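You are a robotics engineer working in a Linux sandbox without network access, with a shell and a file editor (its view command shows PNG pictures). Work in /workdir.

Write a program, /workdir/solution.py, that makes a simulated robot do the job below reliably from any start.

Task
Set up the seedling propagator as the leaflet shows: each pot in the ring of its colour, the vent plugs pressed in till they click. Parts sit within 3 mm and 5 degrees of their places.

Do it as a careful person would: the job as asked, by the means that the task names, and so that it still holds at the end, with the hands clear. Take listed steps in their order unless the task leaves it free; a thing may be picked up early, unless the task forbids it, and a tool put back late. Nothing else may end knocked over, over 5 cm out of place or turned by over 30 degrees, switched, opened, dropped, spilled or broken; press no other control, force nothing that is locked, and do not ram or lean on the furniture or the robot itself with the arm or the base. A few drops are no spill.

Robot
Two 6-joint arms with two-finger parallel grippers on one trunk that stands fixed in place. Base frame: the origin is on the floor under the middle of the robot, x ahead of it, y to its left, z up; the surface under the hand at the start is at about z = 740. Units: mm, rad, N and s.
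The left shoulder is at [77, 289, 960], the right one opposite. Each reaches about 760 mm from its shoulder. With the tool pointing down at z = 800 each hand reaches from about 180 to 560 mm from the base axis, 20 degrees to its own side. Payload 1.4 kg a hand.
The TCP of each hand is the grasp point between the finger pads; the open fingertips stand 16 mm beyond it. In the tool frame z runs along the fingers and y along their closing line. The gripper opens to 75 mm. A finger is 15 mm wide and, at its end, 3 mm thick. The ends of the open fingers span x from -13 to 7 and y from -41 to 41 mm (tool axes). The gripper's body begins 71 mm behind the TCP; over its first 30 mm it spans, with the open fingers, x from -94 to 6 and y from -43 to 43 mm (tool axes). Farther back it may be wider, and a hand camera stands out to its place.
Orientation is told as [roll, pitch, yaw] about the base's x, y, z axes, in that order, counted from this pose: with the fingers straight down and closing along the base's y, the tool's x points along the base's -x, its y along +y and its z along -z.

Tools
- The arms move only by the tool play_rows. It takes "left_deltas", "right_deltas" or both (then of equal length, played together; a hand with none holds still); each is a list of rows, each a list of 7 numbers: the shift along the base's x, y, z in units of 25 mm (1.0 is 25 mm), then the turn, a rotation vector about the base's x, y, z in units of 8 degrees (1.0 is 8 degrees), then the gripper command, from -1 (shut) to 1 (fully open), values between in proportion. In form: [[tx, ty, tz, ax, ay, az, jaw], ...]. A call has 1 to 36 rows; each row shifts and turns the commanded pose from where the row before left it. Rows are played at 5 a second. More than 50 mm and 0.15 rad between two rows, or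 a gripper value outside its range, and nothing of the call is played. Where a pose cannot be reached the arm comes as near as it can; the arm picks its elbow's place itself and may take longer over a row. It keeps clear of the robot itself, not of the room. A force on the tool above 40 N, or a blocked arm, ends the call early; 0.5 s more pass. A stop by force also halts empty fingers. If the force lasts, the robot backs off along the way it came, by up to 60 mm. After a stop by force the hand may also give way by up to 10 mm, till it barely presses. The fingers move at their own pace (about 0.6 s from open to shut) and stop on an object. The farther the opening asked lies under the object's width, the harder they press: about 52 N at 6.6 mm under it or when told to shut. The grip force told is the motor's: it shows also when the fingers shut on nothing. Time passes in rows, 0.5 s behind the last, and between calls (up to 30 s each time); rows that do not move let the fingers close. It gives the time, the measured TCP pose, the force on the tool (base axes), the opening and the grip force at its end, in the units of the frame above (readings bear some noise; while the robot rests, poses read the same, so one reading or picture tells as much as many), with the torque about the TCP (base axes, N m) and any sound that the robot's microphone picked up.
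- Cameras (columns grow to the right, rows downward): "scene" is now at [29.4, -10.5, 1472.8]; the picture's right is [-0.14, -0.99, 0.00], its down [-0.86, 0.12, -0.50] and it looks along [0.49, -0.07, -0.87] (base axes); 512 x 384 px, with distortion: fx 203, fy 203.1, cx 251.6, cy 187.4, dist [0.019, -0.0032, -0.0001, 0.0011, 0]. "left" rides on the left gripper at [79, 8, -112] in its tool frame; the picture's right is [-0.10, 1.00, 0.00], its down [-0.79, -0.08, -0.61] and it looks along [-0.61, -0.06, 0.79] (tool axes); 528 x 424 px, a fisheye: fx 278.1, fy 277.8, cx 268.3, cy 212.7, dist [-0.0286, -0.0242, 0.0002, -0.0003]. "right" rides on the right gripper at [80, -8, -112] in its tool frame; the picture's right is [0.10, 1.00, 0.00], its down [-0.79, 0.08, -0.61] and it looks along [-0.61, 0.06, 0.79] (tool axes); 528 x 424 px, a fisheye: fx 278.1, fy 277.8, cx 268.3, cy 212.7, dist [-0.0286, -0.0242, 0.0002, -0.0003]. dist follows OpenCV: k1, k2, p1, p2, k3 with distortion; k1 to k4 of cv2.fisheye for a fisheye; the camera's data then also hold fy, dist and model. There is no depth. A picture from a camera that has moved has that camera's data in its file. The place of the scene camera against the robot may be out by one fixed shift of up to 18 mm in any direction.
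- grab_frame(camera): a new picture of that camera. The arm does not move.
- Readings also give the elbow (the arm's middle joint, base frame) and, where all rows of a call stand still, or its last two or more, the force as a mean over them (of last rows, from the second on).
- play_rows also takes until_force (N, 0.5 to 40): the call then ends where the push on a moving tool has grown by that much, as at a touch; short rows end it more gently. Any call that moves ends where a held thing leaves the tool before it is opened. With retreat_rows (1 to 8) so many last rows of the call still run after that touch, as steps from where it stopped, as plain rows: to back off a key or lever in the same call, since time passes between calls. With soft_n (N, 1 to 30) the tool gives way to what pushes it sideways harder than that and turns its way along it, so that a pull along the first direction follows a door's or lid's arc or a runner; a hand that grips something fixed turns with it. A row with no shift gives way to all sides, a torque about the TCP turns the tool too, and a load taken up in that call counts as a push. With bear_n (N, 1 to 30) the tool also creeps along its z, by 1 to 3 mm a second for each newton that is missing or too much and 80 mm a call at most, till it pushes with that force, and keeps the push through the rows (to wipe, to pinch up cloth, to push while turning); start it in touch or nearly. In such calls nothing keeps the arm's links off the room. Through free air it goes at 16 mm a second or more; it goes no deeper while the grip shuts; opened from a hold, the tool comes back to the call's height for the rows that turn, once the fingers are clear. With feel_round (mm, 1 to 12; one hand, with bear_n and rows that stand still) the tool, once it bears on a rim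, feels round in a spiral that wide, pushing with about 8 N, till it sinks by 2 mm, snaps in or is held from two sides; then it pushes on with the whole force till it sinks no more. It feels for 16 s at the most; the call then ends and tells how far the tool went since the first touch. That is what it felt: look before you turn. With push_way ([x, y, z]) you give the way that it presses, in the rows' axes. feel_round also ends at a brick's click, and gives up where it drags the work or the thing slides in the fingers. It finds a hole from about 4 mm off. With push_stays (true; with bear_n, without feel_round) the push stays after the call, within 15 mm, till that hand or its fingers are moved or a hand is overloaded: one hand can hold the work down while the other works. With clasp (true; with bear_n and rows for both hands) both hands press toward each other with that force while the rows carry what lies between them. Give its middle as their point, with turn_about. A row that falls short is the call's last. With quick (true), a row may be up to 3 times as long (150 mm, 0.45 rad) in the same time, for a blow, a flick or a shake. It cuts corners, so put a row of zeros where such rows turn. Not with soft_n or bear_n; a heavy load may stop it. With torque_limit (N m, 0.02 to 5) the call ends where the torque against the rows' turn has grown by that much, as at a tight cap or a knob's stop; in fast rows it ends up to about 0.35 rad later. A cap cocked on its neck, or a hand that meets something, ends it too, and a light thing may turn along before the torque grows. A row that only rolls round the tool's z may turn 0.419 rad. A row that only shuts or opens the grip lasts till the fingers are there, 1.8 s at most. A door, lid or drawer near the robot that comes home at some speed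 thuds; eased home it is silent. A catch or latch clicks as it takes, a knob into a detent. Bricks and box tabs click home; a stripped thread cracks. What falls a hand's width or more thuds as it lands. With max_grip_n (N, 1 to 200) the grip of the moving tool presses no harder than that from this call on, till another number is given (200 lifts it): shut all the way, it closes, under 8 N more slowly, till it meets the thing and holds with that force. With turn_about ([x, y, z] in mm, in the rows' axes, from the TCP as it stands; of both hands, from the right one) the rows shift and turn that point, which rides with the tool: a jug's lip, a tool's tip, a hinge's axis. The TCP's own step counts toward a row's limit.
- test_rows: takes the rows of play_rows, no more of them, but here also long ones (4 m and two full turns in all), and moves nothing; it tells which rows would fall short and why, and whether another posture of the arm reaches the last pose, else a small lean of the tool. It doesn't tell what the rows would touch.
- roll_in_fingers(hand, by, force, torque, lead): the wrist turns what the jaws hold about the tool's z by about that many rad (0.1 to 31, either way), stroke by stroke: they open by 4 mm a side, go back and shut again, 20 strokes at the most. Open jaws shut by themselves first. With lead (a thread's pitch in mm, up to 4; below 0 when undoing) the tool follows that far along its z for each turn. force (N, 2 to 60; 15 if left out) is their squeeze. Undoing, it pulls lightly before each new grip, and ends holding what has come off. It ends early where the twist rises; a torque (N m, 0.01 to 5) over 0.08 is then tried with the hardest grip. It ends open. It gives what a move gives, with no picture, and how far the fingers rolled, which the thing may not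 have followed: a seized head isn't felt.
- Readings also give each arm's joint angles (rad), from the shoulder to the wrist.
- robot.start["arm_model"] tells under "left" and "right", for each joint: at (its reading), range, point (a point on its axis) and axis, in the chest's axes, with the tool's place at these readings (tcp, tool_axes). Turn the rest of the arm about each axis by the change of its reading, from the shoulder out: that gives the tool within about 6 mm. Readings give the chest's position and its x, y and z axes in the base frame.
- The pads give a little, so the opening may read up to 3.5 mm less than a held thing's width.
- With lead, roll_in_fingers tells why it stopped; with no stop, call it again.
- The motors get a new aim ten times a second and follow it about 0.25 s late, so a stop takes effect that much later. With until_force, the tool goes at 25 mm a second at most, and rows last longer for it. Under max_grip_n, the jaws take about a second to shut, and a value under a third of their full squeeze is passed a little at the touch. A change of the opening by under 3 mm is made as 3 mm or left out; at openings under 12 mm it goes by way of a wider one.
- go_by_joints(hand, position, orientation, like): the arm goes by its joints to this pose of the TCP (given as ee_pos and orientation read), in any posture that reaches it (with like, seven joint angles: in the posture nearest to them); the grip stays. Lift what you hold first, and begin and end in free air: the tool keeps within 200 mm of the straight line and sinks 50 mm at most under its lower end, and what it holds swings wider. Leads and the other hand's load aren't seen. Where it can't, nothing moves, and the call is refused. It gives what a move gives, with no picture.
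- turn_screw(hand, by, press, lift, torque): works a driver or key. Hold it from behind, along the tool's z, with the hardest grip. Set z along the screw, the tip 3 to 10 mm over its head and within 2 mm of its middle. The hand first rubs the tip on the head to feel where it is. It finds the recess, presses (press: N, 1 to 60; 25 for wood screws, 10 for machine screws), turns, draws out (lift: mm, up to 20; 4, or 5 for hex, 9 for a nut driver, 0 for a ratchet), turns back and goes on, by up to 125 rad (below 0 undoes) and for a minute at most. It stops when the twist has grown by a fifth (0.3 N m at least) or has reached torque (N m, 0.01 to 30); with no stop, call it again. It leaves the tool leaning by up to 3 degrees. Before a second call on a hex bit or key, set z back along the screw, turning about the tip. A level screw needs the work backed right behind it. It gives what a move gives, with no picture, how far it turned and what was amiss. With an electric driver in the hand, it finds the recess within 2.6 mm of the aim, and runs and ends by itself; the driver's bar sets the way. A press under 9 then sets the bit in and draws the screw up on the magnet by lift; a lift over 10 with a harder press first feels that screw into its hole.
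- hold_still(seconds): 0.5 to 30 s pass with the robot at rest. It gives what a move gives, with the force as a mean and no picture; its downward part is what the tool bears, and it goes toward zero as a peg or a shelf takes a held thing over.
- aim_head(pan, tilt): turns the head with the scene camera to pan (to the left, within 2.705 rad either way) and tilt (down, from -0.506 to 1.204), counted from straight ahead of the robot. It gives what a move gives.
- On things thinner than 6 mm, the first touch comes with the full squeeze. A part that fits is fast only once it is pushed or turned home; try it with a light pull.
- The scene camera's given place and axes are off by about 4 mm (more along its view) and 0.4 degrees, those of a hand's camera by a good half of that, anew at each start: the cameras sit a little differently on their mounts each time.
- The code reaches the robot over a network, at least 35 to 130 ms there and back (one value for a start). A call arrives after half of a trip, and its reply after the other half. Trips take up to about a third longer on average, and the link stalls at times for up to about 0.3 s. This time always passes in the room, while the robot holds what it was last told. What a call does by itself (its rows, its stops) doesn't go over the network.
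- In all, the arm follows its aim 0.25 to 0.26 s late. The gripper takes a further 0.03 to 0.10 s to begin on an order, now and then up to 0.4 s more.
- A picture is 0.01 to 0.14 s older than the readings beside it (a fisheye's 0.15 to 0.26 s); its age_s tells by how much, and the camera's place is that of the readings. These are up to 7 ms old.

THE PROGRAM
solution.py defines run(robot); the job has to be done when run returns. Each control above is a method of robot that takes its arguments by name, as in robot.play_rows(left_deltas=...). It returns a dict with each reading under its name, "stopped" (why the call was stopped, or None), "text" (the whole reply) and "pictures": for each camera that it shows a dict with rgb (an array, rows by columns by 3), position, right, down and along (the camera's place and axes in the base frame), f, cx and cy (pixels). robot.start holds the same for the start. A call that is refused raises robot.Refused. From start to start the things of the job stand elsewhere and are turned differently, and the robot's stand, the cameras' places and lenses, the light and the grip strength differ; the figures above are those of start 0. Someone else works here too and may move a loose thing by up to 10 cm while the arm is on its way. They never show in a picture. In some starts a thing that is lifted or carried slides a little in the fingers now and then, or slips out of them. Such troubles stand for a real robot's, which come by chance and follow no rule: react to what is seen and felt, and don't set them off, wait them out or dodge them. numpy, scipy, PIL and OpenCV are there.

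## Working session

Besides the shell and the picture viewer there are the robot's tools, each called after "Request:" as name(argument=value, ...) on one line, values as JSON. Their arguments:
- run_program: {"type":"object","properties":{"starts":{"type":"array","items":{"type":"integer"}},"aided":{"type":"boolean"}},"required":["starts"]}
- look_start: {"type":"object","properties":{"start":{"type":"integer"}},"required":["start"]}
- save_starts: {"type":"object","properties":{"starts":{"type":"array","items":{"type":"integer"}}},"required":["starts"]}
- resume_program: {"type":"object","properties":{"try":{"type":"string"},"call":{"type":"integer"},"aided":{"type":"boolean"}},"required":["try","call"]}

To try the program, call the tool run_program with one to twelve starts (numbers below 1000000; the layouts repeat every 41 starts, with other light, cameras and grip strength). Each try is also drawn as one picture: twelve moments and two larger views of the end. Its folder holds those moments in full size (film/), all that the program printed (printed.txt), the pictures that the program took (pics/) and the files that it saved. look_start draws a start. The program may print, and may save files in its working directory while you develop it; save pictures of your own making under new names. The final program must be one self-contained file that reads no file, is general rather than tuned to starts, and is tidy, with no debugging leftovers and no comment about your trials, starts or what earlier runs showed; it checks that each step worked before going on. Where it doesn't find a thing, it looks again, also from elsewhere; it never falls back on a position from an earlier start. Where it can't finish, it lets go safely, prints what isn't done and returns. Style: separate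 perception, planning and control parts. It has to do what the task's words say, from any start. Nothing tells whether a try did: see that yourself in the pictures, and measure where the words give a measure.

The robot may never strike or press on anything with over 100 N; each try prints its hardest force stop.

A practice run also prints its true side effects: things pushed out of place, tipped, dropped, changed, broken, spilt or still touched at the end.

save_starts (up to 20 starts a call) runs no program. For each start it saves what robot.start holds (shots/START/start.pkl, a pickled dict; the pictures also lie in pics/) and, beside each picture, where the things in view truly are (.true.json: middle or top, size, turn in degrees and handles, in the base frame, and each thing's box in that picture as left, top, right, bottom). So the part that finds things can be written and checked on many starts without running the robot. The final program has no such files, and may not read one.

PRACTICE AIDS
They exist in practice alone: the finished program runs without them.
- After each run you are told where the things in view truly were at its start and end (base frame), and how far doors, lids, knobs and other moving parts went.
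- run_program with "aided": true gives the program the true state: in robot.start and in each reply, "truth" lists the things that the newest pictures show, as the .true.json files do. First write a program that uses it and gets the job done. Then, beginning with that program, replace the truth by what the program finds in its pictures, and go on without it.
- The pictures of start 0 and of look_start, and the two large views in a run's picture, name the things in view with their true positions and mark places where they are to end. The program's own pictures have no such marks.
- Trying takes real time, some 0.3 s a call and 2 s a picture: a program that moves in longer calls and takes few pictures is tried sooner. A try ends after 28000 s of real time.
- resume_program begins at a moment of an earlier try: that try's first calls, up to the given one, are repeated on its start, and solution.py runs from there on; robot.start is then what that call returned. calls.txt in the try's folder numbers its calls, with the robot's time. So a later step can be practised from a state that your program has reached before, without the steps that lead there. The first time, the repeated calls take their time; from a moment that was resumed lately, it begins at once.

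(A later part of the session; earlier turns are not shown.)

```bash
cd /workdir && sed -n 1,330p src/c_percep.py
```

```text
# ======================================================================================================================
# Perception
# ======================================================================================================================

WOOD_CHROMA = np.array([0.13, -0.17])
# For the first six COLOURS, seen from the wood's chroma: hue (degrees), its half width, least and full strength.
HUES = [(192, 27, 0.14, 0.36), (135, 25, 0.27, 0.45), (277, 20, 0.12, 0.35), (326, 24, 0.10, 0.30),
        (339, 17, 0.20, 0.50), (4, 15, 0.18, 0.45)]
# Through the dome only these colours show, as a faint tint.
VEILED = [COLOURS.index(colour) for colour in ("blue", "yellow", "orange", "coral")]
TINTS = np.array([[np.cos(hue * DEG), np.sin(hue * DEG)] for hue, *_ in HUES]) / 0.14


def spread(level=0.0, upright=0.0, tilt=0.0, yaw=0.0):
    """Standard deviations of a pose: in x and y, in z, and (in degrees) about x and y and about z."""
    return np.array([level, level, upright, tilt * DEG, tilt * DEG, yaw * DEG])


# How a part may lie off in the fingers (in the tool's axes) when they have just closed, and how it may slide there.
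IN_HAND = np.array([0.8, 0.5, 0.8, 0.6 * DEG, 1.5 * DEG, 0.6 * DEG])
SLIDING = np.array([0.7, 0.1, 0.7, 0.2 * DEG, 1.2 * DEG, 0.2 * DEG])


class View:
    """A picture of a hand's fisheye camera, with one map for each colour that the parts have."""

    def __init__(self, picture, camera):
        self.rgb = picture["rgb"].astype(np.float32)
        self.size = np.array(self.rgb.shape[1::-1])
        self.focal = np.array([picture["f"], picture["fy"]])
        self.middle = np.array([picture["cx"], picture["cy"]])
        self.dist = np.r_[1, picture["dist"]]
        self.field = self.shows(np.indices(self.size).T)
        self.chroma, light = self._against_wood(camera)
        self.maps = self._colour_maps(self.chroma, light)

    def pixels(self, local):
        """The pixels of points given in the camera's own frame."""
        radius = np.hypot(local[..., 0], local[..., 1]) + 1e-9
        angle = np.minimum(np.arctan2(radius, local[..., 2]), 1.4)
        bent = angle * np.polyval(self.dist[::-1], angle ** 2)
        return local[..., :2] * (bent / radius)[..., None] * self.focal + self.middle

    def shows(self, pixels):
        return ((pixels > 4) & (pixels < self.size - 5)).all(-1) & (length(pixels - self.middle) < 0.93 * self.focal[0])

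    @staticmethod
    def sample(image, pixels):
        """An image's values at a two-dimensional array of pixels."""
        return cv2.remap(image, pixels.astype(np.float32), None, cv2.INTER_LINEAR, borderMode=cv2.BORDER_REPLICATE)

    def lookup(self, pixels, colours, veiled):
        """How much of its own colour each pixel has."""
        column, row = np.moveaxis(np.clip(np.rint(pixels), 0, self.size - 1).astype(int), -1, 0)
        values = self.maps[row, column, colours]
        if veiled.any():
            values = np.where(veiled, (self.chroma[row, column] * TINTS[colours * veiled]).sum(-1), values)
        return values

    def _against_wood(self, camera):
        """Chroma and brightness, counted from those of the table's wood to be rid of the camera's colour cast."""
        logs = np.log(cv2.GaussianBlur(self.rgb, (0, 0), 0.7) + 12)
        chroma, light = logs[..., [0, 2]] - logs[..., 1:2], logs.mean(-1)
        table = np.moveaxis(np.mgrid[200:760:8, -560:480:8, TABLE:TABLE + 1], 0, -1)[:, :, 0]
        spots = self.pixels(carry(inverse(camera), table))
        tones, lights = (self.sample(image, spots)[self.shows(spots)] for image in (chroma, light))
        wood, level = WOOD_CHROMA, np.median(light)
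        for reach in (0.15, 0.1, 0.07):
            alike = (length(tones - wood) < reach) & (lights > 4.1)
            if alike.sum() > 20:
                wood, level = np.median(tones[alike], 0), np.median(lights[alike])
        return chroma - wood.astype(np.float32), light - np.float32(level)

    @staticmethod
    def _colour_maps(away, light):
        hue, strength = np.arctan2(away[..., 1], away[..., 0]) / np.float32(DEG), length(away)
        maps = [ramp(strength, low, high) * ramp(np.abs((hue - middle + 180) % 360 - 180), width + 6, width - 6)
                for middle, width, low, high in HUES]
        neutral = ramp(away @ np.float32([-0.6, 0.8]), 0.03, 0.15) * ramp(length(away + WOOD_CHROMA), 0.28, 0.16)
        pale = neutral * ramp(light, -0.75, -0.45)
        return np.stack([*maps, pale, 0.6 * pale + light, light / 0.6, -light / 0.6], -1).astype(np.float32)


class HeadView(View):
    """A picture of the head's camera, which has an ordinary lens."""

    def pixels(self, local):
        flat = np.clip(local[..., :2] / np.maximum(local[..., 2:], 1), -1.7, 1.7)
        return flat * np.polyval(self.dist[2::-1], (flat ** 2).sum(-1))[..., None] * self.focal + self.middle

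    def shows(self, pixels):
        return ((pixels > 1) & (pixels < self.size - 2)).all(-1)


def camera_pose(picture):
    axes = np.array([picture["right"], picture["down"], picture["along"]], float).T
    return make_pose(picture["position"], turn(turn_vector(axes)))


def find_leaflets(picture):
    """The poses of the leaflets' feet, from the paper's lower and side edges in a picture of the head's camera."""
    camera = camera_pose(picture)
    view = HeadView(picture, camera)
    paper = cv2.GaussianBlur(np.clip(view.maps[..., COLOURS.index("white")], 0, 1), (0, 0), 0.6)
    probes = []
    for inset in (7, -12):
        edge = [(inset, y) for y in np.linspace(-195, 195, 14)]
        edge += [(up, side * (LEAFLET_HALF - inset)) for up in np.linspace(20, 140, 7) for side in (1, -1)]
        probes += [(up * np.sin(LEAFLET_LEAN), y, up * np.cos(LEAFLET_LEAN)) for up, y in edge]
    feet = np.moveaxis(np.mgrid[500:960:6, -700:900:8, TABLE:TABLE + 1], 0, -1).reshape(-1, 1, 3)
    yaws, scores = np.arange(-20, 21, 2) * DEG, []
    for yaw in yaws:
        values = view.sample(paper, view.pixels(carry(inverse(camera), feet + probes @ about_z(yaw).T)))
        inside, outside = np.split(values, 2, axis=1)
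        scores.append((inside - outside).mean(1))
    best, found = np.max(scores, 0), []
    while best.max() > 0.42:
        k = np.argmax(best)
        found.append(make_pose(feet[k, 0], about_z(yaws[np.argmax(np.array(scores)[:, k])])))
        best[np.abs(feet[:, 0, 1] - feet[k, 0, 1]) < 2 * LEAFLET_HALF] = 0
    return found


class Frame:
    """A pose relative to a parent frame, or to the base if it has none."""

    def __init__(self, parent=None, pose=np.eye(4)):
        self.parent, self.pose = parent, pose

    @property
    def world(self):
        return self.parent.world @ self.pose if self.parent else self.pose

    def lineage(self):
        return [self] + (self.parent.lineage() if self.parent else [])

    @property
    def root(self):
        return self.lineage()[-1]

    def move_by(self, step):
        self.pose = nudged(self.pose, step)

    def twists(self):
        """The twist in the base frame that each of the six numbers of a step gives."""
        axes = self.parent.world[:3, :3] if self.parent else np.eye(3)
        return np.block([[axes, np.cross(self.world[:3, 3], axes.T).T], [np.zeros((3, 3)), axes]])


class Thing(Frame):
    def __init__(self, kind, parent=None, pose=np.eye(4)):
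        super().__init__(parent, pose)
        self.kind = kind

    @property
    def middle(self):
        return carry(self.world, self.kind.hull.centre)

    @property
    def rest(self):
        return self.kind.rest_at(self.world)

    def spread(self, level, upright=0.0, tilt=0.0, yaw=0.0):
        """Standard deviations for this thing's pose. How a round thing is turned does not matter while it stands."""
        return spread(level, upright, tilt, 0 if self.kind.is_round and not is_lying(self.world) else yaw)


class Posture(Frame):
    """The tool's pose as the joints' readings give it, with offsets for the sag that the motors do not see."""

    def __init__(self, arm, parent):
        super().__init__(parent)
        self.arm, self.joints, self.offsets = arm, np.zeros(6), np.zeros(6)

    def read(self, joints):
        self.joints = joints
        self.pose, self._twists = self.arm.chain(joints + self.offsets)

    def move_by(self, step):
        self.offsets = self.offsets + step
        self.read(self.joints)

    def twists(self):
        return self._twists


class Belief:
    """The frames whose poses are estimated, with the covariance of their errors (a Kalman filter's state)."""

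    def __init__(self):
        self.frames, self.covariance = [], np.zeros((0, 0))

    def slot(self, frame):
        return slice(6 * self.frames.index(frame), 6 * self.frames.index(frame) + 6)

    def reset(self, frame, deviations, keep=0.0):
        """Forgets the frame's error, or all but a part of it, and gives it these deviations anew."""
        if frame not in self.frames:
            self.frames.append(frame)
            self.covariance = np.pad(self.covariance, (0, 6))
        self.covariance[self.slot(frame)] *= keep
        self.covariance[:, self.slot(frame)] *= keep
        self.loosen(frame, np.maximum(deviations, spread(0.02, 0.02, 0.005, 0.005)) * np.sqrt(1 - keep ** 2))

    def loosen(self, frame, deviations, pivot=None):
        """Adds doubt to a frame's pose; it turns about its origin or about a pivot, given in its parent's frame."""
        steps = np.diag(deviations)
        if pivot is not None:
            steps[:3] += np.cross(steps[3:].T, frame.pose[:3, 3] - pivot).T
        self.covariance[self.slot(frame), self.slot(frame)] += steps @ steps.T

    def slopes(self, frame, points, ways):
        """How points that ride on a frame shift along the given ways, for a step of each estimated frame."""
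        wrenches, slopes = np.c_[ways, np.cross(points, ways)], np.zeros((len(points), len(self.covariance)))
        for link in (link for link in frame.lineage() if link in self.frames):
            slopes[:, self.slot(link)] = wrenches @ link.twists()
        return slopes

    def pin(self, frame, deviation):
        """Takes in that the frame's origin is where it is thought to be, within this deviation."""
        slopes = self.slopes(frame, np.tile(frame.world[:3, 3], (3, 1)), np.eye(3))
        shared = slopes @ self.covariance
        self.covariance -= shared.T @ np.linalg.solve(shared @ slopes.T + deviation ** 2 * np.eye(3), shared)


class Track:
    """What one picture shows of one thing: how many edge points, which part of all, and how well they match."""

    def __init__(self, thing):
        self.thing, self.count, self.seen, self.match, self.fill = thing, 0, 0.0, 0.0, 0.0

    def choose_edges(self, view, camera, screens):
        """Picks the edge points that are neither hidden nor seen against their own colour; gives their number."""
        own, eye = self.thing.world, camera[:3, 3]
        edges = self.thing.kind.edges(carry(inverse(own), eye), 0.011)
        world = carry(own, edges[0])
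        keep = view.shows(view.pixels(carry(inverse(camera), world)))
        veiled, mute = np.zeros((2, len(world)), bool)
        world += 2.5 * unit(eye - world)
        for other in screens:
            back = inverse(other.world)
            start, ends = carry(back, eye), carry(back, world)
            if other is not self.thing and keep.any() and other.kind.hull.blocks(start, ends, 2).any():
                for solid in (solid for solid in other.kind.solids if not solid.clear):
                    keep &= ~solid.blocks(start, ends, 1.0)
                if other.kind.veil:
                    veiled |= other.kind.veil.blocks(start, ends, 0)
            for backdrop in other.kind.backdrops if self.thing.kind.is_round else ():
                mute |= (edges[3] == COLOURS.index(backdrop.colour)) & backdrop.blocks(start, 2 * ends - start, 0)
        self.seen = (keep & ~veiled).sum() / max(len(keep), 1)
        if self.thing.kind.is_flat:
            self.seen *= ramp(unit(eye - carry(own, PLATE * UP)) @ own[:3, 2], 0.15, 0.4)
        keep &= ~mute & (~veiled | np.isin(edges[3], VEILED))
        self.points, self.ways, self.outward, self.colours, self.veiled = (array[keep] for array in (*edges, veiled))
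        self.count = int(keep.sum())
        return self.count

    @property
    def good(self):
        return self.count >= 10 and self.match >= 0.42

    @property
    def convincing(self):
        return self.match >= 0.6 and self.in_view > 0.5

    @property
    def absent(self):
        return self.in_view > 0.7 and self.match < 0.3

    @property
    def quality(self):
        return self.match * ramp(self.fill, 0.15, 0.6)

    @property
    def evidence(self):
        return self.count * (self.match - 0.35)

    @property
    def in_view(self):
        return np.sqrt(ramp(self.count, 8, 24 if self.thing.kind.is_round else 150) * ramp(self.seen, 0.1, 0.8))


class Fit:
    """Updates a belief from one picture, by fitting the things' outlines to the edges in it."""

    def __init__(self, view, camera, belief, things, screens):
        self.view, self.camera, self.belief, self.screens = view, camera, belief, screens
        self.tracks = {thing: Track(thing) for thing in things}
        self.prior = np.linalg.inv(belief.covariance)
        self.normal, self.drift = self.prior, np.zeros(len(self.prior))

    def run(self):
        """Fits all things, then fits again without those that the picture does not bear out."""
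        tracks = self._settle(list(self.tracks.values()), (6, 4, 3, 2), search=True)
        self._settle([track for track in tracks if track.good], (2, 1.5))
        self.belief.covariance = np.linalg.inv(self.normal)
        return self.tracks

    def _settle(self, tracks, reaches, search=False):
        for k, reach in enumerate(reaches):
            if k % 2 == 0:
                tracks = [track for track in tracks if track.choose_edges(self.view, self.camera.world, self.screens) >= 10]
            for track in tracks:
                self._find_edges(track, reach, self._best_shift(track) if search and k == 0 else 0)
            for scale in (reach, reach / 2, reach / 3):
                self._improve(tracks, scale)
        return tracks

    def _draw(self, track):
        """The pixels of the edge points, and the normals there, which point away from the colour."""
        to_camera = inverse(self.camera.world) @ track.thing.world
        pixels, ahead, out = (self.view.pixels(carry(to_camera, track.points + 0.05 * way))
                              for way in (0, track.ways, track.outward))
        normals = unit(ahead - pixels)[:, ::-1] * [1, -1]
        track.normals = normals * np.where(((out - pixels) * normals).sum(1) < 0, -1, 1)[:, None]
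        track.found = pixels
        return pixels, track.normals

    def _best_shift(self, track):
        """The shift in the picture, within the belief's doubt, at which the outline meets its colours best."""
        pixels, normals = self._draw(track)
        slopes = self._misses(track)[1][::4]
        reach = min(3.5 * np.sqrt(((slopes @ self.belief.covariance) * slopes).sum(1).max()), 40)
        if reach < 3:
            return 0
        stride = max(1, len(pixels) // 90)
        pixels, normals, *colours = (array[::stride] for array in (pixels, normals, track.colours, track.veiled))
        shifts = 2.0 * np.array(list(itertools.product(range(-int(reach / 2), int(reach / 2) + 1), repeat=2)))
```

```bash
cd /workdir && sed -n 331,650p src/c_percep.py
```

```text
        spots = pixels + shifts[:, None]
        fall = self.view.lookup(spots - 2 * normals, *colours) - self.view.lookup(spots + 2 * normals, *colours)
        return shifts[np.argmax(np.clip(fall, -0.3, 0.6).mean(1) * (1 - 0.25 * (length(shifts) / reach) ** 2))]

    def _find_edges(self, track, reach, shift):
        """Searches across each edge point for the end of its colour, then for the steepest change beside that."""
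        pixels, normals = self._draw(track)
        steps = np.arange(-reach - 3, reach + 3.1, 0.5)
        lines = [(pixels + shift + k * normals[:, ::-1] * [1, -1])[:, None] + steps[:, None] * normals[:, None]
                 for k in (-1, 0, 1)]
        colour = sum(self.view.lookup(line, track.colours[:, None], track.veiled[:, None]) for line in lines) / 3
        rgb = sum(self.view.sample(self.view.rgb, line) for line in lines) / 3
        fall = -6.4 * ndimage.gaussian_filter1d(colour, 1.5, order=1, mode="nearest")
        steep = length(ndimage.gaussian_filter1d(rgb, 1.2, axis=1, order=1, mode="nearest"))
        rows = np.arange(len(pixels))
        best = np.argmax((fall * np.exp(-0.5 * (steps / reach) ** 2))[:, 6:-6], 1) + 6
        strength = ramp(fall[rows, best], 0.05, 0.3)
        for _ in range(3):
            best += np.argmax([steep[rows, best + k] for k in (-1, 0, 1)], 0) - 1
        before, peak, after = (steep[rows, best + k] for k in (-1, 0, 1))
        offset = steps[best] + 0.25 * np.clip((before - after) / np.minimum(before - 2 * peak + after, -1e-6), -1, 1)
        track.found = pixels + shift + offset[:, None] * normals
        track.weights = strength * ramp(peak, 0.7, 2.5) * (peak >= np.maximum(before, after))
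        filled = np.clip(colour[:, 1:len(steps) // 2].max(1), 0, 1)
        track.fill = np.average(filled, weights=1.001 - (track.colours == COLOURS.index("light")))

    def _misses(self, track):
        """How far each edge point lies from its edge (pixels), and how that changes with the belief's frames."""
        points = carry(track.thing.world, track.points)
        moved = carry(inverse(self.camera.world), points + np.vstack([np.zeros(3), 0.01 * np.eye(3)])[:, None])
        across = ((self.view.pixels(moved) - track.found) * track.normals).sum(-1)
        slope = (across[1:] - across[0]).T / 0.01
        return across[0], self.belief.slopes(track.thing, points, slope) - self.belief.slopes(self.camera, points, slope)

    def _improve(self, tracks, scale):
        """One robust Gauss-Newton step. The errors along one outline are alike, so many points count for less each.

        Blur makes a small part look wider or narrower than it is, so its width is not taken to tell its distance.
        """
        self.normal, pull = self.prior.copy(), self.prior @ self.drift
        for track in tracks:
            miss, slopes = self._misses(track)
            trust = track.weights / (1 + (miss / scale) ** 2) / (max(0.45, 0.4 * scale) ** 2 * (1 + track.count / 60))
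            swell = trust @ slopes / (trust.sum() + 1 / (0.6 if track.thing.kind.is_round else 0.1) ** 2)
            self.normal += (slopes - swell).T @ (trust[:, None] * slopes)
            pull += (slopes - swell).T @ (trust * miss)
            track.match = (np.minimum(2 * track.weights, 1) * ramp(np.abs(miss), 1.6, 0.8)).mean()
        step = -np.linalg.solve(self.normal, pull)
        self.drift += step
        for frame in self.belief.frames:
            frame.move_by(step[self.belief.slot(frame)])


def try_pose(shot, thing, deviations, screens):
    """Fits a stand-in for a part from a guessed pose, with the camera held fixed; gives its track."""
    belief = Belief()
    belief.reset(thing, deviations)
    return Fit(shot.view, Frame(pose=shot.camera), belief, [thing], screens).run()[thing]


class Finder:
    """Searches a stretch of the table for parts, in one picture that is laid flat at several heights."""
    CELL, LEVEL, RIM, COARSE = 3.0, 6.0, 45, 4

    def __init__(self, shot, area):
        self.shot, self.view, self.corner = shot, shot.view, np.r_[area[0], TABLE]
        nodes = (np.arange(0, (b - a) / self.CELL + 2 * self.RIM, self.COARSE) for a, b in zip(*area))
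        x, y = ((cells + (self.COARSE - 1) / 2 - self.RIM) * self.CELL for cells in nodes)
        self.nodes = self.corner + np.stack(np.meshgrid(x, y, [0], indexing="ij"), -1)[:, :, 0]

    def _flat(self, level, colour):
        """How much of a colour each cell of a level plane has."""
        pixels = self.view.pixels(carry(inverse(self.shot.camera), self.nodes + self.LEVEL * level * UP))
        pixels = cv2.resize(pixels.astype(np.float32), None, fx=self.COARSE, fy=self.COARSE)
        image = np.clip(self.view.maps[..., colour], 0, 1) * self.view.field
        return cv2.GaussianBlur(self.view.sample(image, pixels), (0, 0), 0.6)

    @staticmethod
    def _probes(kind, rest):
        """Points just inside and just outside the outline of a part that rests so, with their colours and signs."""
        standing = kind.is_round and not rest.lies
        points, _, outward, colours = kind.edges(carry(inverse(rest.pose), [-280 * standing, 0, 400]), 0.012)
        chosen = np.flatnonzero(colours != COLOURS.index("light"))
        chosen = chosen[::max(1, len(chosen) // 40)]
        inside, outside = (2.5, 6) if kind.is_round else (3, 9)
        probes = np.vstack([points[chosen] - inside * outward[chosen], points[chosen] + outside * outward[chosen]])
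        return carry(rest.pose, probes), np.tile(colours[chosen], 2), np.repeat([1, -1], len(chosen)) / len(chosen)

    def guesses(self, kind, rest, count):
        """The poses at which the probes meet their colours best."""
        probes, colours, signs = self._probes(kind, rest)
        rows, columns = self.COARSE * np.array(self.nodes.shape[:2]) - 2 * self.RIM
        flat = functools.lru_cache(maxsize=None)(self._flat)
        yaws = np.arange(0, 360, (15 if rest.lies else 45) if kind.is_round else 8) * DEG
        scores = np.zeros((len(yaws), rows, columns), np.float32)
        for score, yaw in zip(scores, yaws):
            cells = np.rint(probes @ about_z(yaw).T / [self.CELL, self.CELL, self.LEVEL]).astype(int)
            for (i, j, level), colour, sign in zip(cells + [self.RIM, self.RIM, 0], colours, signs):
                score += np.float32(sign) * flat(level, colour)[i:i + rows, j:j + columns]
        best = scores.max(0)
        peaks = np.argwhere((best == ndimage.maximum_filter(best, 13)) & (best > 0.2))
        peaks = sorted(peaks, key=lambda peak: -best[tuple(peak)])[:count]
        return [make_pose(self.corner + [self.CELL * i, self.CELL * j, 0], about_z(yaws[scores[:, i, j].argmax()]))
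                for i, j in peaks]

    def find(self, kind, rest, screens, count=4):
        """Sightings of a kind of part that rests in a given way: how sure each is, and its pose."""
        eye, sightings = self.shot.camera[:3, 3], []
        for guess in self.guesses(kind, rest, count):
            thing = Thing(kind, pose=guess @ rest.pose)
            track = try_pose(self.shot, thing, thing.spread(7, 10, 2, 6), screens)
            sight = thing.pose[:3, 3] - eye
            place = eye + sight * (TABLE + rest.pose[2, 3] - eye[2]) / sight[2]
            sightings.append((track.quality * track.in_view, rest.below(make_pose(place, thing.pose[:3, :3]))))
        return sightings


class Eye:
    """The frames that lead from one arm's readings to its true tool and camera, each with its own kind of error."""
    PLAY = spread(1.3, 1.2, 0.22, 0.2)
    SAG = np.array([0.008, 0.01, 0.018, 0.026, 0.028, 0.04])

    def __init__(self, arm, mount, belief):
        self.arm, self.belief, self.last_joints = arm, belief, None
        self.base = Frame()
        self.posture = Posture(arm, self.base)
        self.flange = Frame(self.posture)
        self.tool = Frame(self.flange)
        self.camera = Frame(self.tool, mount)
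        self.posture.read(arm.inverse(make_pose([380, 280 * arm.sign, 900], FINGERS_DOWN)))
        for frame, deviations in ((self.base, spread(7, 5)), (self.posture, self.SAG), (self.flange, spread(7, 5)),
                                  (self.tool, self.PLAY), (self.camera, spread(2.5, 2.5, 0.2, 0.2))):
            belief.reset(frame, deviations)
        belief.pin(self.tool, 3)

    def move_to(self, joints):
        """Takes the joints' readings at a new picture; the farther they moved, the less of the old play holds."""
        moved = 0 if self.last_joints is None else np.abs(joints - self.last_joints).sum()
        keep = 0.9 * np.exp(-moved / 0.4)
        self.posture.read(joints)
        self.tool.pose, self.last_joints = nudged(np.eye(4), keep * step_between(np.eye(4), self.tool.pose)), joints
        self.belief.reset(self.tool, self.PLAY, keep)
        self.belief.loosen(self.posture, np.full(6, 0.0015 * np.sqrt(moved)))

    def joints_for(self, tools):
        """The readings at which the true tool has one or many given poses."""
        poses = inverse(self.base.pose) @ tools @ inverse(self.flange.pose @ self.tool.pose)
        return self.arm.inverse(poses) - self.posture.offsets

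    def tool_at(self, joints):
        return self.base.pose @ self.arm.forward(joints + self.posture.offsets) @ self.flange.pose @ self.tool.pose


def squeezed(thing, hold, tool):
    """The pose that a thing takes when the fingers close on it: square to their pads and midway between them."""
    own, across = thing.world, tool[:3, 1]
    line = unit(across - own[:3, 2] * (own[:3, 2] @ across)) if thing.kind.is_round else own[:3, :3] @ hold[:3, 1]
    pivot = make_pose(carry(own @ hold, PAD_MIDDLE))
    step = np.r_[across * (across @ (tool[:3, 3] - pivot[:3, 3])), turn_between(line, across)]
    return nudged(pivot, step) @ inverse(pivot) @ own


def slid(pose, angle, way):
    """The pose, in the tool's frame, of a held part that has turned between the pads and slid some way down."""
    return make_pose(PAD_MIDDLE, about_y(angle)) @ make_pose(-PAD_MIDDLE) @ pose @ make_pose(-way * UP)


class Shot:
    """A picture with the readings that belong to it."""

    def __init__(self, eye, picture, opening, held):
        self.eye, self.joints, self.opening = eye, eye.posture.joints, opening
        self.tool, self.camera = eye.tool.world, eye.camera.world
        self.view = View(picture, self.camera)
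        self.load = [(held.kind, held.pose)] if held else []

    def riders(self, tool):
        """The hand and what it holds, with the tool at a given pose."""
        return [Thing(kind, pose=tool @ pose) for kind, pose in [(hand_kind(round(self.opening)), np.eye(4)), *self.load]]


class Scene:
    """All that is known of the parts and of the hands' true poses."""
    WHOLE_TABLE = np.array([[170, -740], [850, 580]])

    def __init__(self, parts):
        self.belief, self.parts, self.deck = Belief(), parts, Thing(make_deck())
        self.lost, self.doubted, self.fallen = set(parts), set(), set()

    @property
    def things(self):
        """The parts whose places are known."""
        return [part for part in self.parts if self.lost.isdisjoint(part.lineage())]

    def attach(self, thing, parent, deviations, world=None):
        """Ties a thing to the frame that now carries it (None for the table)."""
        world = thing.world if world is None else world
        thing.parent, thing.pose = parent, inverse(parent.world) @ world if parent else world
        self.belief.reset(thing, deviations)
        self.lost.discard(thing)
        self.doubted.discard(thing)

    def screens(self, shot, subject, tool=None):
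        """What may hide a subject in a shot, or would if the shot were taken with the tool at another pose."""
        standing = [thing for thing in self.things if thing is not subject and shot.eye.tool not in thing.lineage()]
        riders = shot.riders(shot.tool if tool is None else tool)
        return [self.deck, *standing, *(riders[:1] if subject.parent is shot.eye.tool else riders)]

    def would_see(self, shot, tool, thing):
        """Which part of a thing's edges a shot would show if it were taken with the tool at another pose."""
        track = Track(thing)
        track.choose_edges(shot.view, tool @ shot.eye.camera.pose, self.screens(shot, thing, tool))
        return track.seen

    def calibrate(self, shot):
        """Finds how the camera sits on the hand, from the outline of the open fingers."""
        fingers = Thing(OpenFingers(shot.opening), shot.eye.tool)
        Fit(shot.view, shot.eye.camera, self.belief, [fingers], []).run()

    def observe(self, shot):
        """Updates the poses from a shot and notes the things that it misses; gives the track of each thing."""
        shot.eye.move_to(shot.joints)
        things = self.things
        for thing in things:
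            self.belief.loosen(thing, thing.spread(0.2, yaw=0.05) * (0.4 if thing.parent else 1))
        hand = Thing(hand_kind(round(shot.opening)), shot.eye.tool)
        tracks = Fit(shot.view, shot.eye.camera, self.belief, things, [*things, hand, self.deck]).run()
        shot.tool, shot.camera = shot.eye.tool.world, shot.eye.camera.world
        self.doubted |= {thing for thing in things if tracks[thing].absent}
        self.doubted -= {thing for thing in things if tracks[thing].good and tracks[thing].in_view > 0.5}
        return tracks

    def refit(self, thing, shot, parent, poses, deviations, least_count=10, least_match=0.42):
        """Tries other poses for a thing, in a parent's frame, and takes one that the shot bears out much better."""
        frame, screens = Frame(pose=parent.world) if parent else Frame(), self.screens(shot, thing)
        poses = [inverse(frame.pose) @ thing.world, *poses]
        tracks = [try_pose(shot, Thing(thing.kind, frame, pose), deviations, screens) for pose in poses]
        best = max(tracks, key=lambda track: track.evidence)
        better = best.match > least_match and best.count >= least_count
        better &= best.evidence > 1.15 * max(tracks[0].evidence, 0) + 2
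        DBG.note("   refit", *[f"{t.count}/{t.match:.2f}/t{lean(t.thing.world) / DEG:.0f}" for t in (tracks[0], best)], better)  # dbg
        if better:
            self.attach(thing, parent, deviations, best.thing.world)
        return better

    def turn_over(self, thing, shot):
        """Tests whether a fallen part whose ends look alike from afar points the other way, and corrects that."""
        if thing not in self.fallen or len(thing.kind.rests) < 3:
            return False
        pose = thing.world @ make_pose(thing.kind.height * UP, about_x(np.pi))
        return self.refit(thing, shot, None, [thing.kind.rest_at(pose).below(pose)], thing.spread(3, 0.5, 0, 3), 10, 0.6)

    def is_taken(self, kind, pose):
        """Whether a known thing already stands where this one is thought to be."""
        middle = carry(pose, kind.hull.centre)
        return any(other.kind.hull.distance(carry(inverse(other.world), middle)) < 6 for other in self.things)

    def support(self, thing, pose, shots):
        """How well all shots together bear out a small part near this pose, and the pose that they agree on."""
        guess, belief, sure, total = Thing(thing.kind, pose=pose), Belief(), 0, 0.4
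        belief.reset(guess, guess.spread(6, yaw=4))
        for shot in sorted(shots, key=lambda shot: length(shot.camera[:3, 3] - pose[:3, 3])):
            belief.loosen(guess, spread(1.2, 0.5))
            track = Fit(shot.view, Frame(pose=shot.camera), belief, [guess], self.screens(shot, thing)).run()[guess]
            sure, total = sure + track.quality * track.in_view ** 2, total + track.in_view ** 2
        return sure / total, make_pose([*guess.pose[:2, 3], pose[2, 3]], guess.pose[:3, :3])

    def locate(self, thing, finders):
        """Looks for a lost thing all over the finders' shots, and enters it if it is there.

        A thing that was seen before may lie on its side now, and one that has fallen may even stand on its head.
        """
        kind = thing.kind
        rests = kind.rests[:3 if thing in self.fallen else 2 if thing in self.belief.frames else 1]
        sightings = [sighting for rest in rests for sighting in self._sightings(thing, rest, finders)]
        DBG.note("   sightings", *[f"{q:.2f}/{p[:2, 3].round()}t{lean(p) / DEG:.0f}" for q, p in sightings])  # dbg
        quality, pose = max(sightings, key=lambda sighting: sighting[0], default=(0, None))
        if quality > 0.5:
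            if kind.name == "tray" and pose[:3, 0] @ thing.world[:3, 0] < 0:
                pose = pose @ kind.turns[1]
            self.attach(thing, None, Thing(kind, pose=pose).spread(6 if kind.is_round else 25, yaw=4), pose)
            if is_lying(pose):
                self.fallen.add(thing)
        return quality > 0.5

    def _sightings(self, thing, rest, finders):
        kind, sightings = thing.kind, []
        found = [s for finder in finders for s in finder.find(kind, rest, self.screens(finder.shot, thing))]
        for quality, pose in sorted(found, key=lambda sighting: -sighting[0]):
            is_new = all(length(pose[:2, 3] - other[:2, 3]) > 14 for _, other in sightings)
            if quality > 0.5 and is_new and not self.is_taken(kind, pose):
                sightings.append((quality, pose))
        if kind.is_round:
            return [self.support(thing, pose, [finder.shot for finder in finders]) for _, pose in sightings[:7]]
        return sightings

    def relocate(self, thing, shots):
        """Looks for a thing around its last place; tells whether it was found."""
        area = np.clip(thing.world[:2, 3] + [[-170], [170]], *self.WHOLE_TABLE)
        self.lost.add(thing)
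        found = self.locate(thing, [Finder(shot, area) for shot in shots])
        self.lost.discard(thing)
        if found:
            self.observe(shots[-1])
        return found

    def survey(self, shots):
        """Finds the large parts first: they show how the arms sag, which sharpens the search for the small ones."""
        for large in (True, False):
            finders = [Finder(shot, self.WHOLE_TABLE) for shot in shots]
            for thing in (part for part in self.parts if part in self.lost and part.kind.is_round != large):
                if self.locate(thing, finders) and large:
                    for shot in sorted(shots, key=lambda shot: length(shot.camera[:3, 3] - thing.pose[:3, 3])):
                        self.observe(shot)
                    finders = [Finder(shot, self.WHOLE_TABLE) for shot in shots]
            for shot in shots:
                self.observe(shot)
```

```bash
cd /workdir && cat src/d_plan.py
```

```text
# ======================================================================================================================
# Planning
# ======================================================================================================================

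HOVER, GUIDE_ROOM = 45.0, 33.0
# With the tool above this height the fingertips clear the tallest loose part.
SAFE_HEIGHT = TABLE + 126
APPROACH_GAP, RELEASE_GAP = 18, 10
# The arm is unsteady when its elbow is bent by less than this.
EASY_ELBOW = 0.62
TILTS = np.arange(-50, 61, 5) * DEG
RELAY_COST, TRAY_COST, CLEARING_COST = 3.0, 4.0, 5.0


class Seat:
    """Where a part goes: on which other part (None for the table), how exactly, and through which gates.

    A gate is a height above the seat at which the part enters an opening, with how well it must be lined up there.
    """

    def __init__(self, parent, pose, tolerance=np.inf, gates=()):
        self.parent, self.pose, self.tolerance, self.gates = parent, pose, tolerance, gates
        self.hover = GUIDE_ROOM + (gates[0][0] if gates else 0)

    @property
    def world(self):
        return self.parent.world @ self.pose if self.parent else self.pose

    def miss(self, thing):
        """The step (shift and turn, in the base's axes) from a part to the nearest pose in which it fits the seat."""
        own, seat = thing.world, self.world
        if thing.kind.is_round:
            return np.r_[seat[:3, 3] - own[:3, 3], turn_between(own[:3, 2], seat[:3, 2])]
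        return min((step_between(own, seat @ other) for other in thing.kind.turns), key=lambda step: length(step[3:]))

    def fault(self, thing):
        """How far the farthest corner of a part is from its place."""
        corners = thing.kind.hull.vertices * ([0.7, 0.7, 0.6] if thing.kind.is_round else 1)
        return length(carry(nudged(thing.world, self.miss(thing)), corners) - carry(thing.world, corners)).max()

    def has_taken(self, thing):
        """Whether a part that is still held is in far enough to be let go."""
        if thing.kind.is_round:
            return -self.miss(thing)[2] < self.gates[-1][0] / 2 and length(self.miss(thing)[:2]) < 8
        return self.fault(thing) < self.tolerance

    def settled(self, thing):
        """The pose of a part that stands squarely on this seat, at the spot where it is seen."""
        local = inverse(self.world) @ thing.world
        return self.world @ make_pose([*local[:2, 3], 0], about_z(heading(local)))


class Ground:
    """What stands around the kit: the robot's deck, the leaflets, and maybe low things beside the kit's own area."""
    CELL, CORNER, SHAPE = 2.0, np.array([-100, -900]), (560, 850)

    def __init__(self, things, leaflets):
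        middles, outside = np.array([thing.world[:3, 3] for thing in things]), np.ones(self.SHAPE, np.uint8)
        self.near = max(middles[:, 0].min() + 10, DECK_FRONT + 80)
        corners = list(itertools.product(*np.c_[middles.min(0), middles.max(0)]))
        self.draw(outside, np.vstack([corners, *(carry(thing.world, thing.kind.vertices) for thing in things)]), 0)
        self.unknown = np.float32(TABLE + 22 * (ndimage.distance_transform_edt(outside) * self.CELL > 26))
        places = np.moveaxis(np.indices(self.SHAPE), 0, -1) * self.CELL + self.CORNER
        self.fixed = np.float32(DECK_TOP + 14) * (places[..., 0] < DECK_FRONT + 12)
        for leaflet in leaflets:
            behind, aside = np.moveaxis((places - leaflet[:2, 3]) @ leaflet[:2, :2], -1, 0)
            sheet = TABLE + np.minimum((behind + 18) / np.tan(LEAFLET_LEAN), LEAFLET_HEIGHT)
            self.fixed = np.maximum(self.fixed, np.float32(sheet * (np.abs(aside) < LEAFLET_HALF + 10)))

    @classmethod
    def cells(cls, points):
        return np.clip(np.rint((points[..., :2] - cls.CORNER) / cls.CELL), 0, np.array(cls.SHAPE) - 1).astype(np.int32)

    @classmethod
    def draw(cls, grid, points, value):
        cv2.fillConvexPoly(grid, cv2.convexHull(cls.cells(points)[:, ::-1].copy()), value)


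class Relief:
    """The heights of all that stands on the table but the part to be moved, widened by several margins."""
    MARGINS, COSTS = (2, 5, 10, 18), (np.inf, 2.5, 0.6, 0.2)

    def __init__(self, ground, things, moved):
        self.ground, heights = ground, ground.unknown.copy()
        if moved:
            ground.draw(heights, carry(moved.world, moved.rest.sole(45)), TABLE)
        pieces = [carry(thing.world, solid.vertices) for thing in things if moved not in thing.lineage()
                  for solid in thing.kind.bulk]
        for piece in sorted(pieces, key=lambda piece: piece[:, 2].max()):
            ground.draw(heights, piece, piece[:, 2].max())
        disks = (length(np.moveaxis(np.mgrid[-9:10, -9:10], 0, -1)) * ground.CELL <= margin for margin in self.MARGINS)
        self.layers = np.stack([cv2.dilate(np.maximum(heights, ground.fixed), np.uint8(disk)) for disk in disks], -1)

    def headroom(self, poses, points):
        """For each pose and margin, how far the lowest of the points that ride on the pose is above the relief."""
        world = points @ np.swapaxes(poses[..., :3, :3], -1, -2) + poses[..., None, :3, 3]
        cells = self.ground.cells(world)
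        return (world[..., 2:] - self.layers[cells[..., 0], cells[..., 1]]).min(-2)

    def crowding(self, poses, points):
        return np.where(self.headroom(poses, points) < 1.0, self.COSTS, 0).sum(-1)

    def free_spots(self, kind, rest, room):
        """Poses within the kit's own area at which a part can rest with this much room around it."""
        places = itertools.product(np.arange(self.ground.near + 60 * rest.lies, 680, 18), range(-520, 400, 18), [TABLE])
        yaws = range(0, 360, 30) if rest.lies else [0] if kind.is_round else range(0, 180, 15)
        turns = [about_z(yaw * DEG) for yaw in yaws]
        poses = np.array([make_pose(place, axes) for place in places for axes in turns]) @ rest.pose
        poses = poses[self.headroom(poses, rest.sole(0)[::5])[:, 2] > -1]
        return poses[self.headroom(poses, rest.sole(room - self.MARGINS[2]))[:, 2] > -1]


class Holds:
    """Ways to hold a part: the grips, and for each the tool's pose in the part's frame."""

    def __init__(self, kind, pairs):
        self.kind, self.grips, self.tools = kind, [grip for grip, _ in pairs], np.array([tool for _, tool in pairs])
        self.costs = np.array([grip.cost for grip in self.grips])


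@functools.lru_cache(maxsize=None)
def holds_of(kind, rest):
    """All grips of a resting part at all tilts at which the hand is clear of the pieces that it does not pinch."""
    pairs = []
    for grip, tilt in itertools.product(rest.grips, TILTS):
        points = carry(grip.tool(tilt), hand_points(grip.opening(APPROACH_GAP)))
        pinched = np.r_[grip.place, grip.top - 0.5]
        if kind.is_round or all(solid.distance(points[points[:, 2] > (grip.top + 6) * (solid.distance(pinched) < 0)]).min() > 2
                                for solid in kind.bulk):
            pairs.append((grip, inverse(rest.pose) @ grip.tool(tilt)))
    return Holds(kind, pairs)


class Reach:
    """Tells what poses of the tool cost one arm."""

    def __init__(self, eye):
        self.eye, self.shunned = eye, []

    def strain(self, tools, fine):
        """Little where the arm is at ease, the camera looks down at the work and nothing has gone wrong before."""
        eye = self.eye
        joints, raised = eye.joints_for(tools), eye.joints_for(make_pose(HOVER * UP) @ tools)
        margin = np.minimum(eye.arm.margin(joints), eye.arm.margin(raised) + 0.08)
        camera = tools[..., :3, :3] @ eye.camera.pose[:3, 3]
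        slant, ahead = np.arccos(unit(camera)[..., 2]) / DEG, tools[..., 0, 3] + camera[..., 0] - DECK_FRONT
        cost = 2.5 * ramp(margin, 0.4, 0.05) ** 2 + 0.15 * (joints[..., 4] - np.pi / 2) ** 2 + 0.04 * joints[..., 5] ** 2
        cost += (1.0 if fine else 0.3) * ((slant - 45) / 21) ** 2 * (1 + ramp(slant, 60, 85))
        cost += 8 * ramp(margin, 0.14, 0.02) + 3 * ramp(ahead, 25, -10) + 6 * fine * ramp(slant, 22, 12)
        for other in self.shunned:
            apart = (tools - other)[..., :3, :] / [0.5, 0.5, 0.5, 90]
            cost += 2 * np.exp(-(apart ** 2).sum((-2, -1)))
        return np.where((margin > 0.02) & (ahead > -10), cost, np.inf)

    def strains(self, holds, poses, fine):
        """For poses of a part and holds on it: the tool's poses for each of the part's turns, and their strain."""
        tools = (poses[..., None, :, :] @ holds.kind.turns)[..., None, :, :, :] @ holds.tools[:, None]
        able, costs = (np.abs(tools[..., 2, 1]) < 0.25) & (tools[..., 2, 2] < -0.42), np.full(tools.shape[:-2], np.inf)
        costs[able] = self.strain(tools[able], fine)
        return tools, costs + holds.costs[:, None]

    def least_strains(self, holds, poses, fine):
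        """The strain for each of many poses of a part and each hold, at the best of the part's turns."""
        return np.concatenate([self.strains(holds, some, fine)[1].min(-1)
                               for some in np.array_split(poses, len(poses) // 30 + 1)])

    def best_tools(self, holds, pose, relief, gap, fine, leeway=0.0):
        """For each hold on a part at one pose: the cost and the tool's pose at the best of the part's turns."""
        tools, costs = self.strains(holds, pose, fine)
        for grip, tool, cost in zip(holds.grips, tools, costs):
            able = np.isfinite(cost)
            cost[able] += relief.crowding(make_pose(leeway * UP) @ tool[able], hand_points(grip.opening(gap)))
        return costs.min(1), tools[np.arange(len(costs)), costs.argmin(1)]


class Move:
    """A plan to carry a part to a seat: by which arm and grip, and with which poses of the tool at its start and end."""

    def __init__(self, cost, thing, eye, grip, start, end, seat):
        self.cost, self.thing, self.eye, self.grip, self.seat = cost, thing, eye, grip, seat
        self.start, self.end, self.hold = start, end, inverse(thing.world) @ start


def cheapest(moves):
    return min(moves, key=lambda move: move.cost)


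class Planner:
    """Chooses arms, grips, free spots, viewpoints and paths for the scene as it is known now."""

    def __init__(self, scene, eyes, leaflets):
        self.scene, self.eyes, self.ground = scene, eyes, Ground(scene.things, leaflets)
        self.reaches = {eye: Reach(eye) for eye in eyes}

    def relief(self, moved=None, without=()):
        return Relief(self.ground, [thing for thing in self.scene.things if thing not in without], moved)

    def shun(self, eye, tool):
        self.reaches[eye].shunned.append(tool)

    # Moves

    def _ends(self, thing, pose, relief, gap=APPROACH_GAP, fine=False):
        """The costs and tool poses at one end of a part's move, for each arm and hold."""
        holds = holds_of(thing.kind, thing.rest)
        found = [reach.best_tools(holds, pose, relief, gap, fine) for reach in self.reaches.values()]
        return np.array([costs for costs, _ in found]), np.array([tools for _, tools in found])

    def _strains(self, thing, poses, fine):
        holds = holds_of(thing.kind, thing.rest)
        return np.stack([reach.least_strains(holds, poses, fine) for reach in self.reaches.values()], 1)

    def _move(self, thing, start, end, later, seat):
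        """The move with the arm and hold that suit both its ends best; later is the cost of what must follow it."""
        costs = start[0] + end[0] + later
        arm, k = np.unravel_index(np.argmin(costs), costs.shape)
        grip = holds_of(thing.kind, thing.rest).grips[k]
        return Move(costs[arm, k], thing, self.eyes[arm], grip, start[1][arm, k], end[1][arm, k], seat)

    def _relays(self, thing, start, spots, relief, onward):
        """Some good moves to free spots, given what the way on from there costs with each arm and hold."""
        strains, ways = self._strains(thing, spots, False), 0.002 * length(spots[:, :3, 3] - thing.world[:3, 3])
        moves = []
        for k in np.argsort((start[0] + strains).min((1, 2)) + (strains + onward).min((1, 2)) + ways)[:80]:
            end = self._ends(thing, spots[k], relief)
            moves.append(self._move(thing, start, end, (end[0] + onward).min() + RELAY_COST + ways[k], Seat(None, spots[k])))
            if sum(np.isfinite(move.cost) for move in moves) == 12:
                break
        return moves

    def _toward(self, thing, seat, relief):
        """The move straight to a seat, or to a free spot from which the part is taken anew."""
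        if thing.rest is not thing.kind.rests[0]:
            return self._righting(thing, seat, relief)
        start, end = self._ends(thing, thing.world, relief), self._ends(thing, seat.world, relief, RELEASE_GAP, True)
        best = self._move(thing, start, end, 0, seat)
        for room, worth_it in ((30, start[0].min() + end[0].min() + RELAY_COST), (16, 1000)):
            if best.cost > worth_it:
                spots = relief.free_spots(thing.kind, thing.rest, room)
                best = cheapest([best, *self._relays(thing, start, spots, relief, end[0])])
        return best

    def _righting(self, thing, seat, relief):
        """The move that turns a fallen part a quarter turn toward upright, or first lays it where that is easier."""
        kind, rest, start = thing.kind, thing.rest, self._ends(thing, thing.world, relief)
        spots = relief.free_spots(kind, kind.rests[kind.rests.index(rest) - 1], 30)
        moves = [self._move(thing, start, start, np.inf, seat), *self._relays(thing, start, spots, relief, 0)]
        if cheapest(moves).cost > start[0].min() + 2 * RELAY_COST:
            easiest = spots[np.unique(self._strains(thing, spots, False).argmin(0))]
            onward = np.min([self._ends(thing, spot, relief)[0] for spot in easiest], 0) + RELAY_COST
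            moves += self._relays(thing, start, relief.free_spots(kind, rest, 30)[::5], relief, onward)
        return cheapest(moves)

    def _with_clearing(self, thing, plan):
        """The move that a plan gives or, if it is much better without some small parts, a move of one of those."""
        best = plan(self.relief(thing))
        loose = [other for other in self.scene.things if other.kind.is_round and not other.parent and other is not thing]
        if best.cost < 3 * CLEARING_COST or not loose:
            return best
        bare = plan(self.relief(thing, loose))
        points = hand_points(bare.grip.opening(APPROACH_GAP))
        needed = np.vstack([carry(bare.start, points), carry(bare.end, points), carry(bare.seat.world, thing.rest.sole(8))])

        def room(kind, poses):
            low = needed[needed[:, 2] < TABLE + kind.height + 3, :2]
            return length(poses[..., None, :2, 3] - low).min(-1, initial=np.inf) - kind.vertices[:, 0].max()

        blockers = [other for other in loose if room(other.kind, other.world) < 20]
        cost = bare.cost + CLEARING_COST * len(blockers)
        moves = []
        for other in blockers if cost < best.cost else []:
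            relief = self.relief(other)
            spots = relief.free_spots(other.kind, other.rest, 20)
            spots = spots[room(other.kind, spots) > 32]
            moves += self._relays(other, self._ends(other, other.world, relief), spots, relief, 0)
        return next((move for move in sorted(moves, key=lambda move: move.cost) if np.isfinite(move.cost)), best)

    def move(self, thing, seat):
        """The next move on a part's way to its seat."""
        return self._with_clearing(thing, lambda relief: self._toward(thing, seat, relief))

    def first_of(self, seats):
        """The next move for several parts whose order is free: that of the part which would lose most by waiting."""
        moves = [self.move(thing, seat) for thing, seat in seats.items()]
        others = [thing for thing in self.scene.things if thing not in seats]

        def loss(thing, move):
            placed = [Thing(other.kind, pose=seat.world) for other, seat in seats.items() if other is not thing]
            last = self._toward(thing, seats[thing], Relief(self.ground, others + placed, thing))
            return min(last.cost, 50) - move.cost - (CLEARING_COST if move.thing is not thing else 0)

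        return moves[np.argmax([loss(*pair) for pair in zip(seats, moves)])] if len(moves) > 1 else moves[0]

    def pair_off(self, things, seats):
        """The order of two like seats in which they suit two like parts best."""
        return min((seats, seats[::-1]),
                   key=lambda order: sum(min(self.move(*pair).cost, 50) for pair in zip(things, order)))

    def tray_move(self, tray, places):
        """A move of the empty tray to a spot that the arms reach much better, or None if it is well where it is."""
        relief = self.relief(tray)
        spots = np.concatenate([[tray.world], relief.free_spots(tray.kind, tray.rest, 26)])
        totals = 0.01 * length(spots[:, :3, 3] - spots[0, :3, 3])
        for thing, place in places.items():
            taking = np.minimum(self._ends(thing, thing.world, self.relief(thing))[0], 30)
            seating = np.minimum(self._strains(thing, spots @ place, True), 30)
            totals += np.minimum((taking + seating).min((1, 2)), taking.min() + seating.min((1, 2)) + RELAY_COST + 0.5)
        self.totals = totals  # dbg
        start = self._ends(tray, tray.world, relief)
        best = cheapest(self._move(tray, start, self._ends(tray, spots[k], relief), totals[k] + TRAY_COST,
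                                   Seat(None, spots[k])) for k in np.argsort(totals)[:40])
        return best if best.cost < totals[0] else None

    @staticmethod
    def _hold_now(move):
        return Holds(move.thing.kind, [(move.grip, inverse(move.thing.world) @ move.eye.tool.world)])

    def seating(self, move, seat):
        """The cost and the tool's pose for putting a part on a seat as it is held now."""
        costs, tools = self.reaches[move.eye].best_tools(self._hold_now(move), seat.world, self.relief(move.thing),
                                                         RELEASE_GAP, True, leeway=3.0)
        return costs[0], tools[0]

    def aside(self, move):
        """A free spot nearby at which a part can be set down as it is held now, or None."""
        kind, relief = move.thing.kind, self.relief(move.thing)
        for rest, room in itertools.product(kind.rests, (30, 16)):
            spots = relief.free_spots(kind, rest, room)
            costs = 0.01 * length(spots[:, :3, 3] - move.thing.world[:3, 3])
            costs += self.reaches[move.eye].least_strains(self._hold_now(move), spots, False)[:, 0]
            for seat in (Seat(None, spots[k]) for k in np.argsort(costs)[:60]):
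                if np.isfinite(self.seating(move, seat)[0]):
                    return seat
        return None

    # Viewpoints

    @staticmethod
    def _riding_points(opening, held):
        load = [held.kind.rests[0].sole(0), held.kind.hull.vertices] if held else []
        return np.vstack([hand_points(round(opening)), *(carry(held.pose, points) for points in load)])

    def _view_costs(self, shot, thing, tools, held=None):
        costs = self.reaches[shot.eye].strain(tools, False)
        costs += self.relief(held).crowding(make_pose(-15 * UP) @ tools, self._riding_points(shot.opening, held))
        costs += 3 * ramp(unit(carry(tools, shot.eye.camera.pose[:3, 3]) - thing.middle)[:, 2], np.cos(35 * DEG), 1)
        for k in np.flatnonzero(np.isfinite(costs)):
            costs[k] += 6 * (1 - self.scene.would_see(shot, tools[k], thing))
        return costs

    def outlooks(self, thing, shots, count=3):
        """Arms and poses from which an empty hand sees a thing well, each from another side; shots give the cameras."""
        place, tools = thing.middle, []
        above = max(SAFE_HEIGHT + 15 - place[2], thing.kind.height / 2 + 70)
        for yaw, tilt, back in itertools.product(range(-90, 91, 30), (-15, 5, 25, 45), (0, 40)):
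            axes = about_z(yaw * DEG) @ about_y(-tilt * DEG) @ FINGERS_DOWN
            way = axes[:, 2] / axes[2, 2] * above + back * unit(axes[:, 0] * [1, 1, 0])
            tools.append(make_pose(place + way, axes))
        tools, found = np.array(tools), []
        costs = np.array([self._view_costs(shot, thing, tools) for shot in shots])
        cameras = carry(tools, shots[0].eye.camera.pose[:3, 3])
        while len(found) < count and np.isfinite(costs.min()):
            arm, k = np.unravel_index(np.argmin(costs), costs.shape)
            found.append((shots[arm].eye, tools[k]))
            costs += 6 * ramp(length(cameras - cameras[k]), 200, 40)
        return found

    def beside(self, shot, held, tool, thing):
        """A pose near a given one from which the camera sees a thing past the large part that the hand holds."""
        tools = np.array([shifted(tool, way) for reach in (90, 150) for way in circle(reach, 0, count=8)] + [tool])
        costs = self._view_costs(shot, thing, tools, held) + 0.006 * length(tools[:, :3, 3] - tool[:3, 3])
        return tools[np.argmin(costs)] if np.isfinite(costs.min()) else tool

    # Paths

    def path(self, eye, start, goal, opening, held=None):
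        """Legs of joint waypoints from start to goal: up, across as low as is safe, and down."""
        relief, points = self.relief(held), self._riding_points(opening, held)
        ends, tries = [eye.tool_at(start), eye.tool_at(goal)], []
        for height in np.arange(min(ends[0][2, 3], ends[1][2, 3], 1050), 1060, 12):
            rises = [max(height - end[2, 3], 0) for end in ends]
            up, down = (eye.arm.within(eye.joints_for(np.array([shifted(end, z * UP) for z in np.linspace(0, rise, 8)])),
                                       min(EASY_ELBOW, joints[2])) for end, rise, joints in zip(ends, rises, (start, goal)))
            across = np.linspace(up[-1], down[-1], 40)
            room = relief.headroom(np.array([eye.tool_at(joints) for joints in across]), points)[:, -1].min()
            tries.append((min(room, 22), -height, [up, across, down[::-1]]))
            if room > 22:
                break
        return max(tries, key=lambda entry: entry[:2])[2]
```

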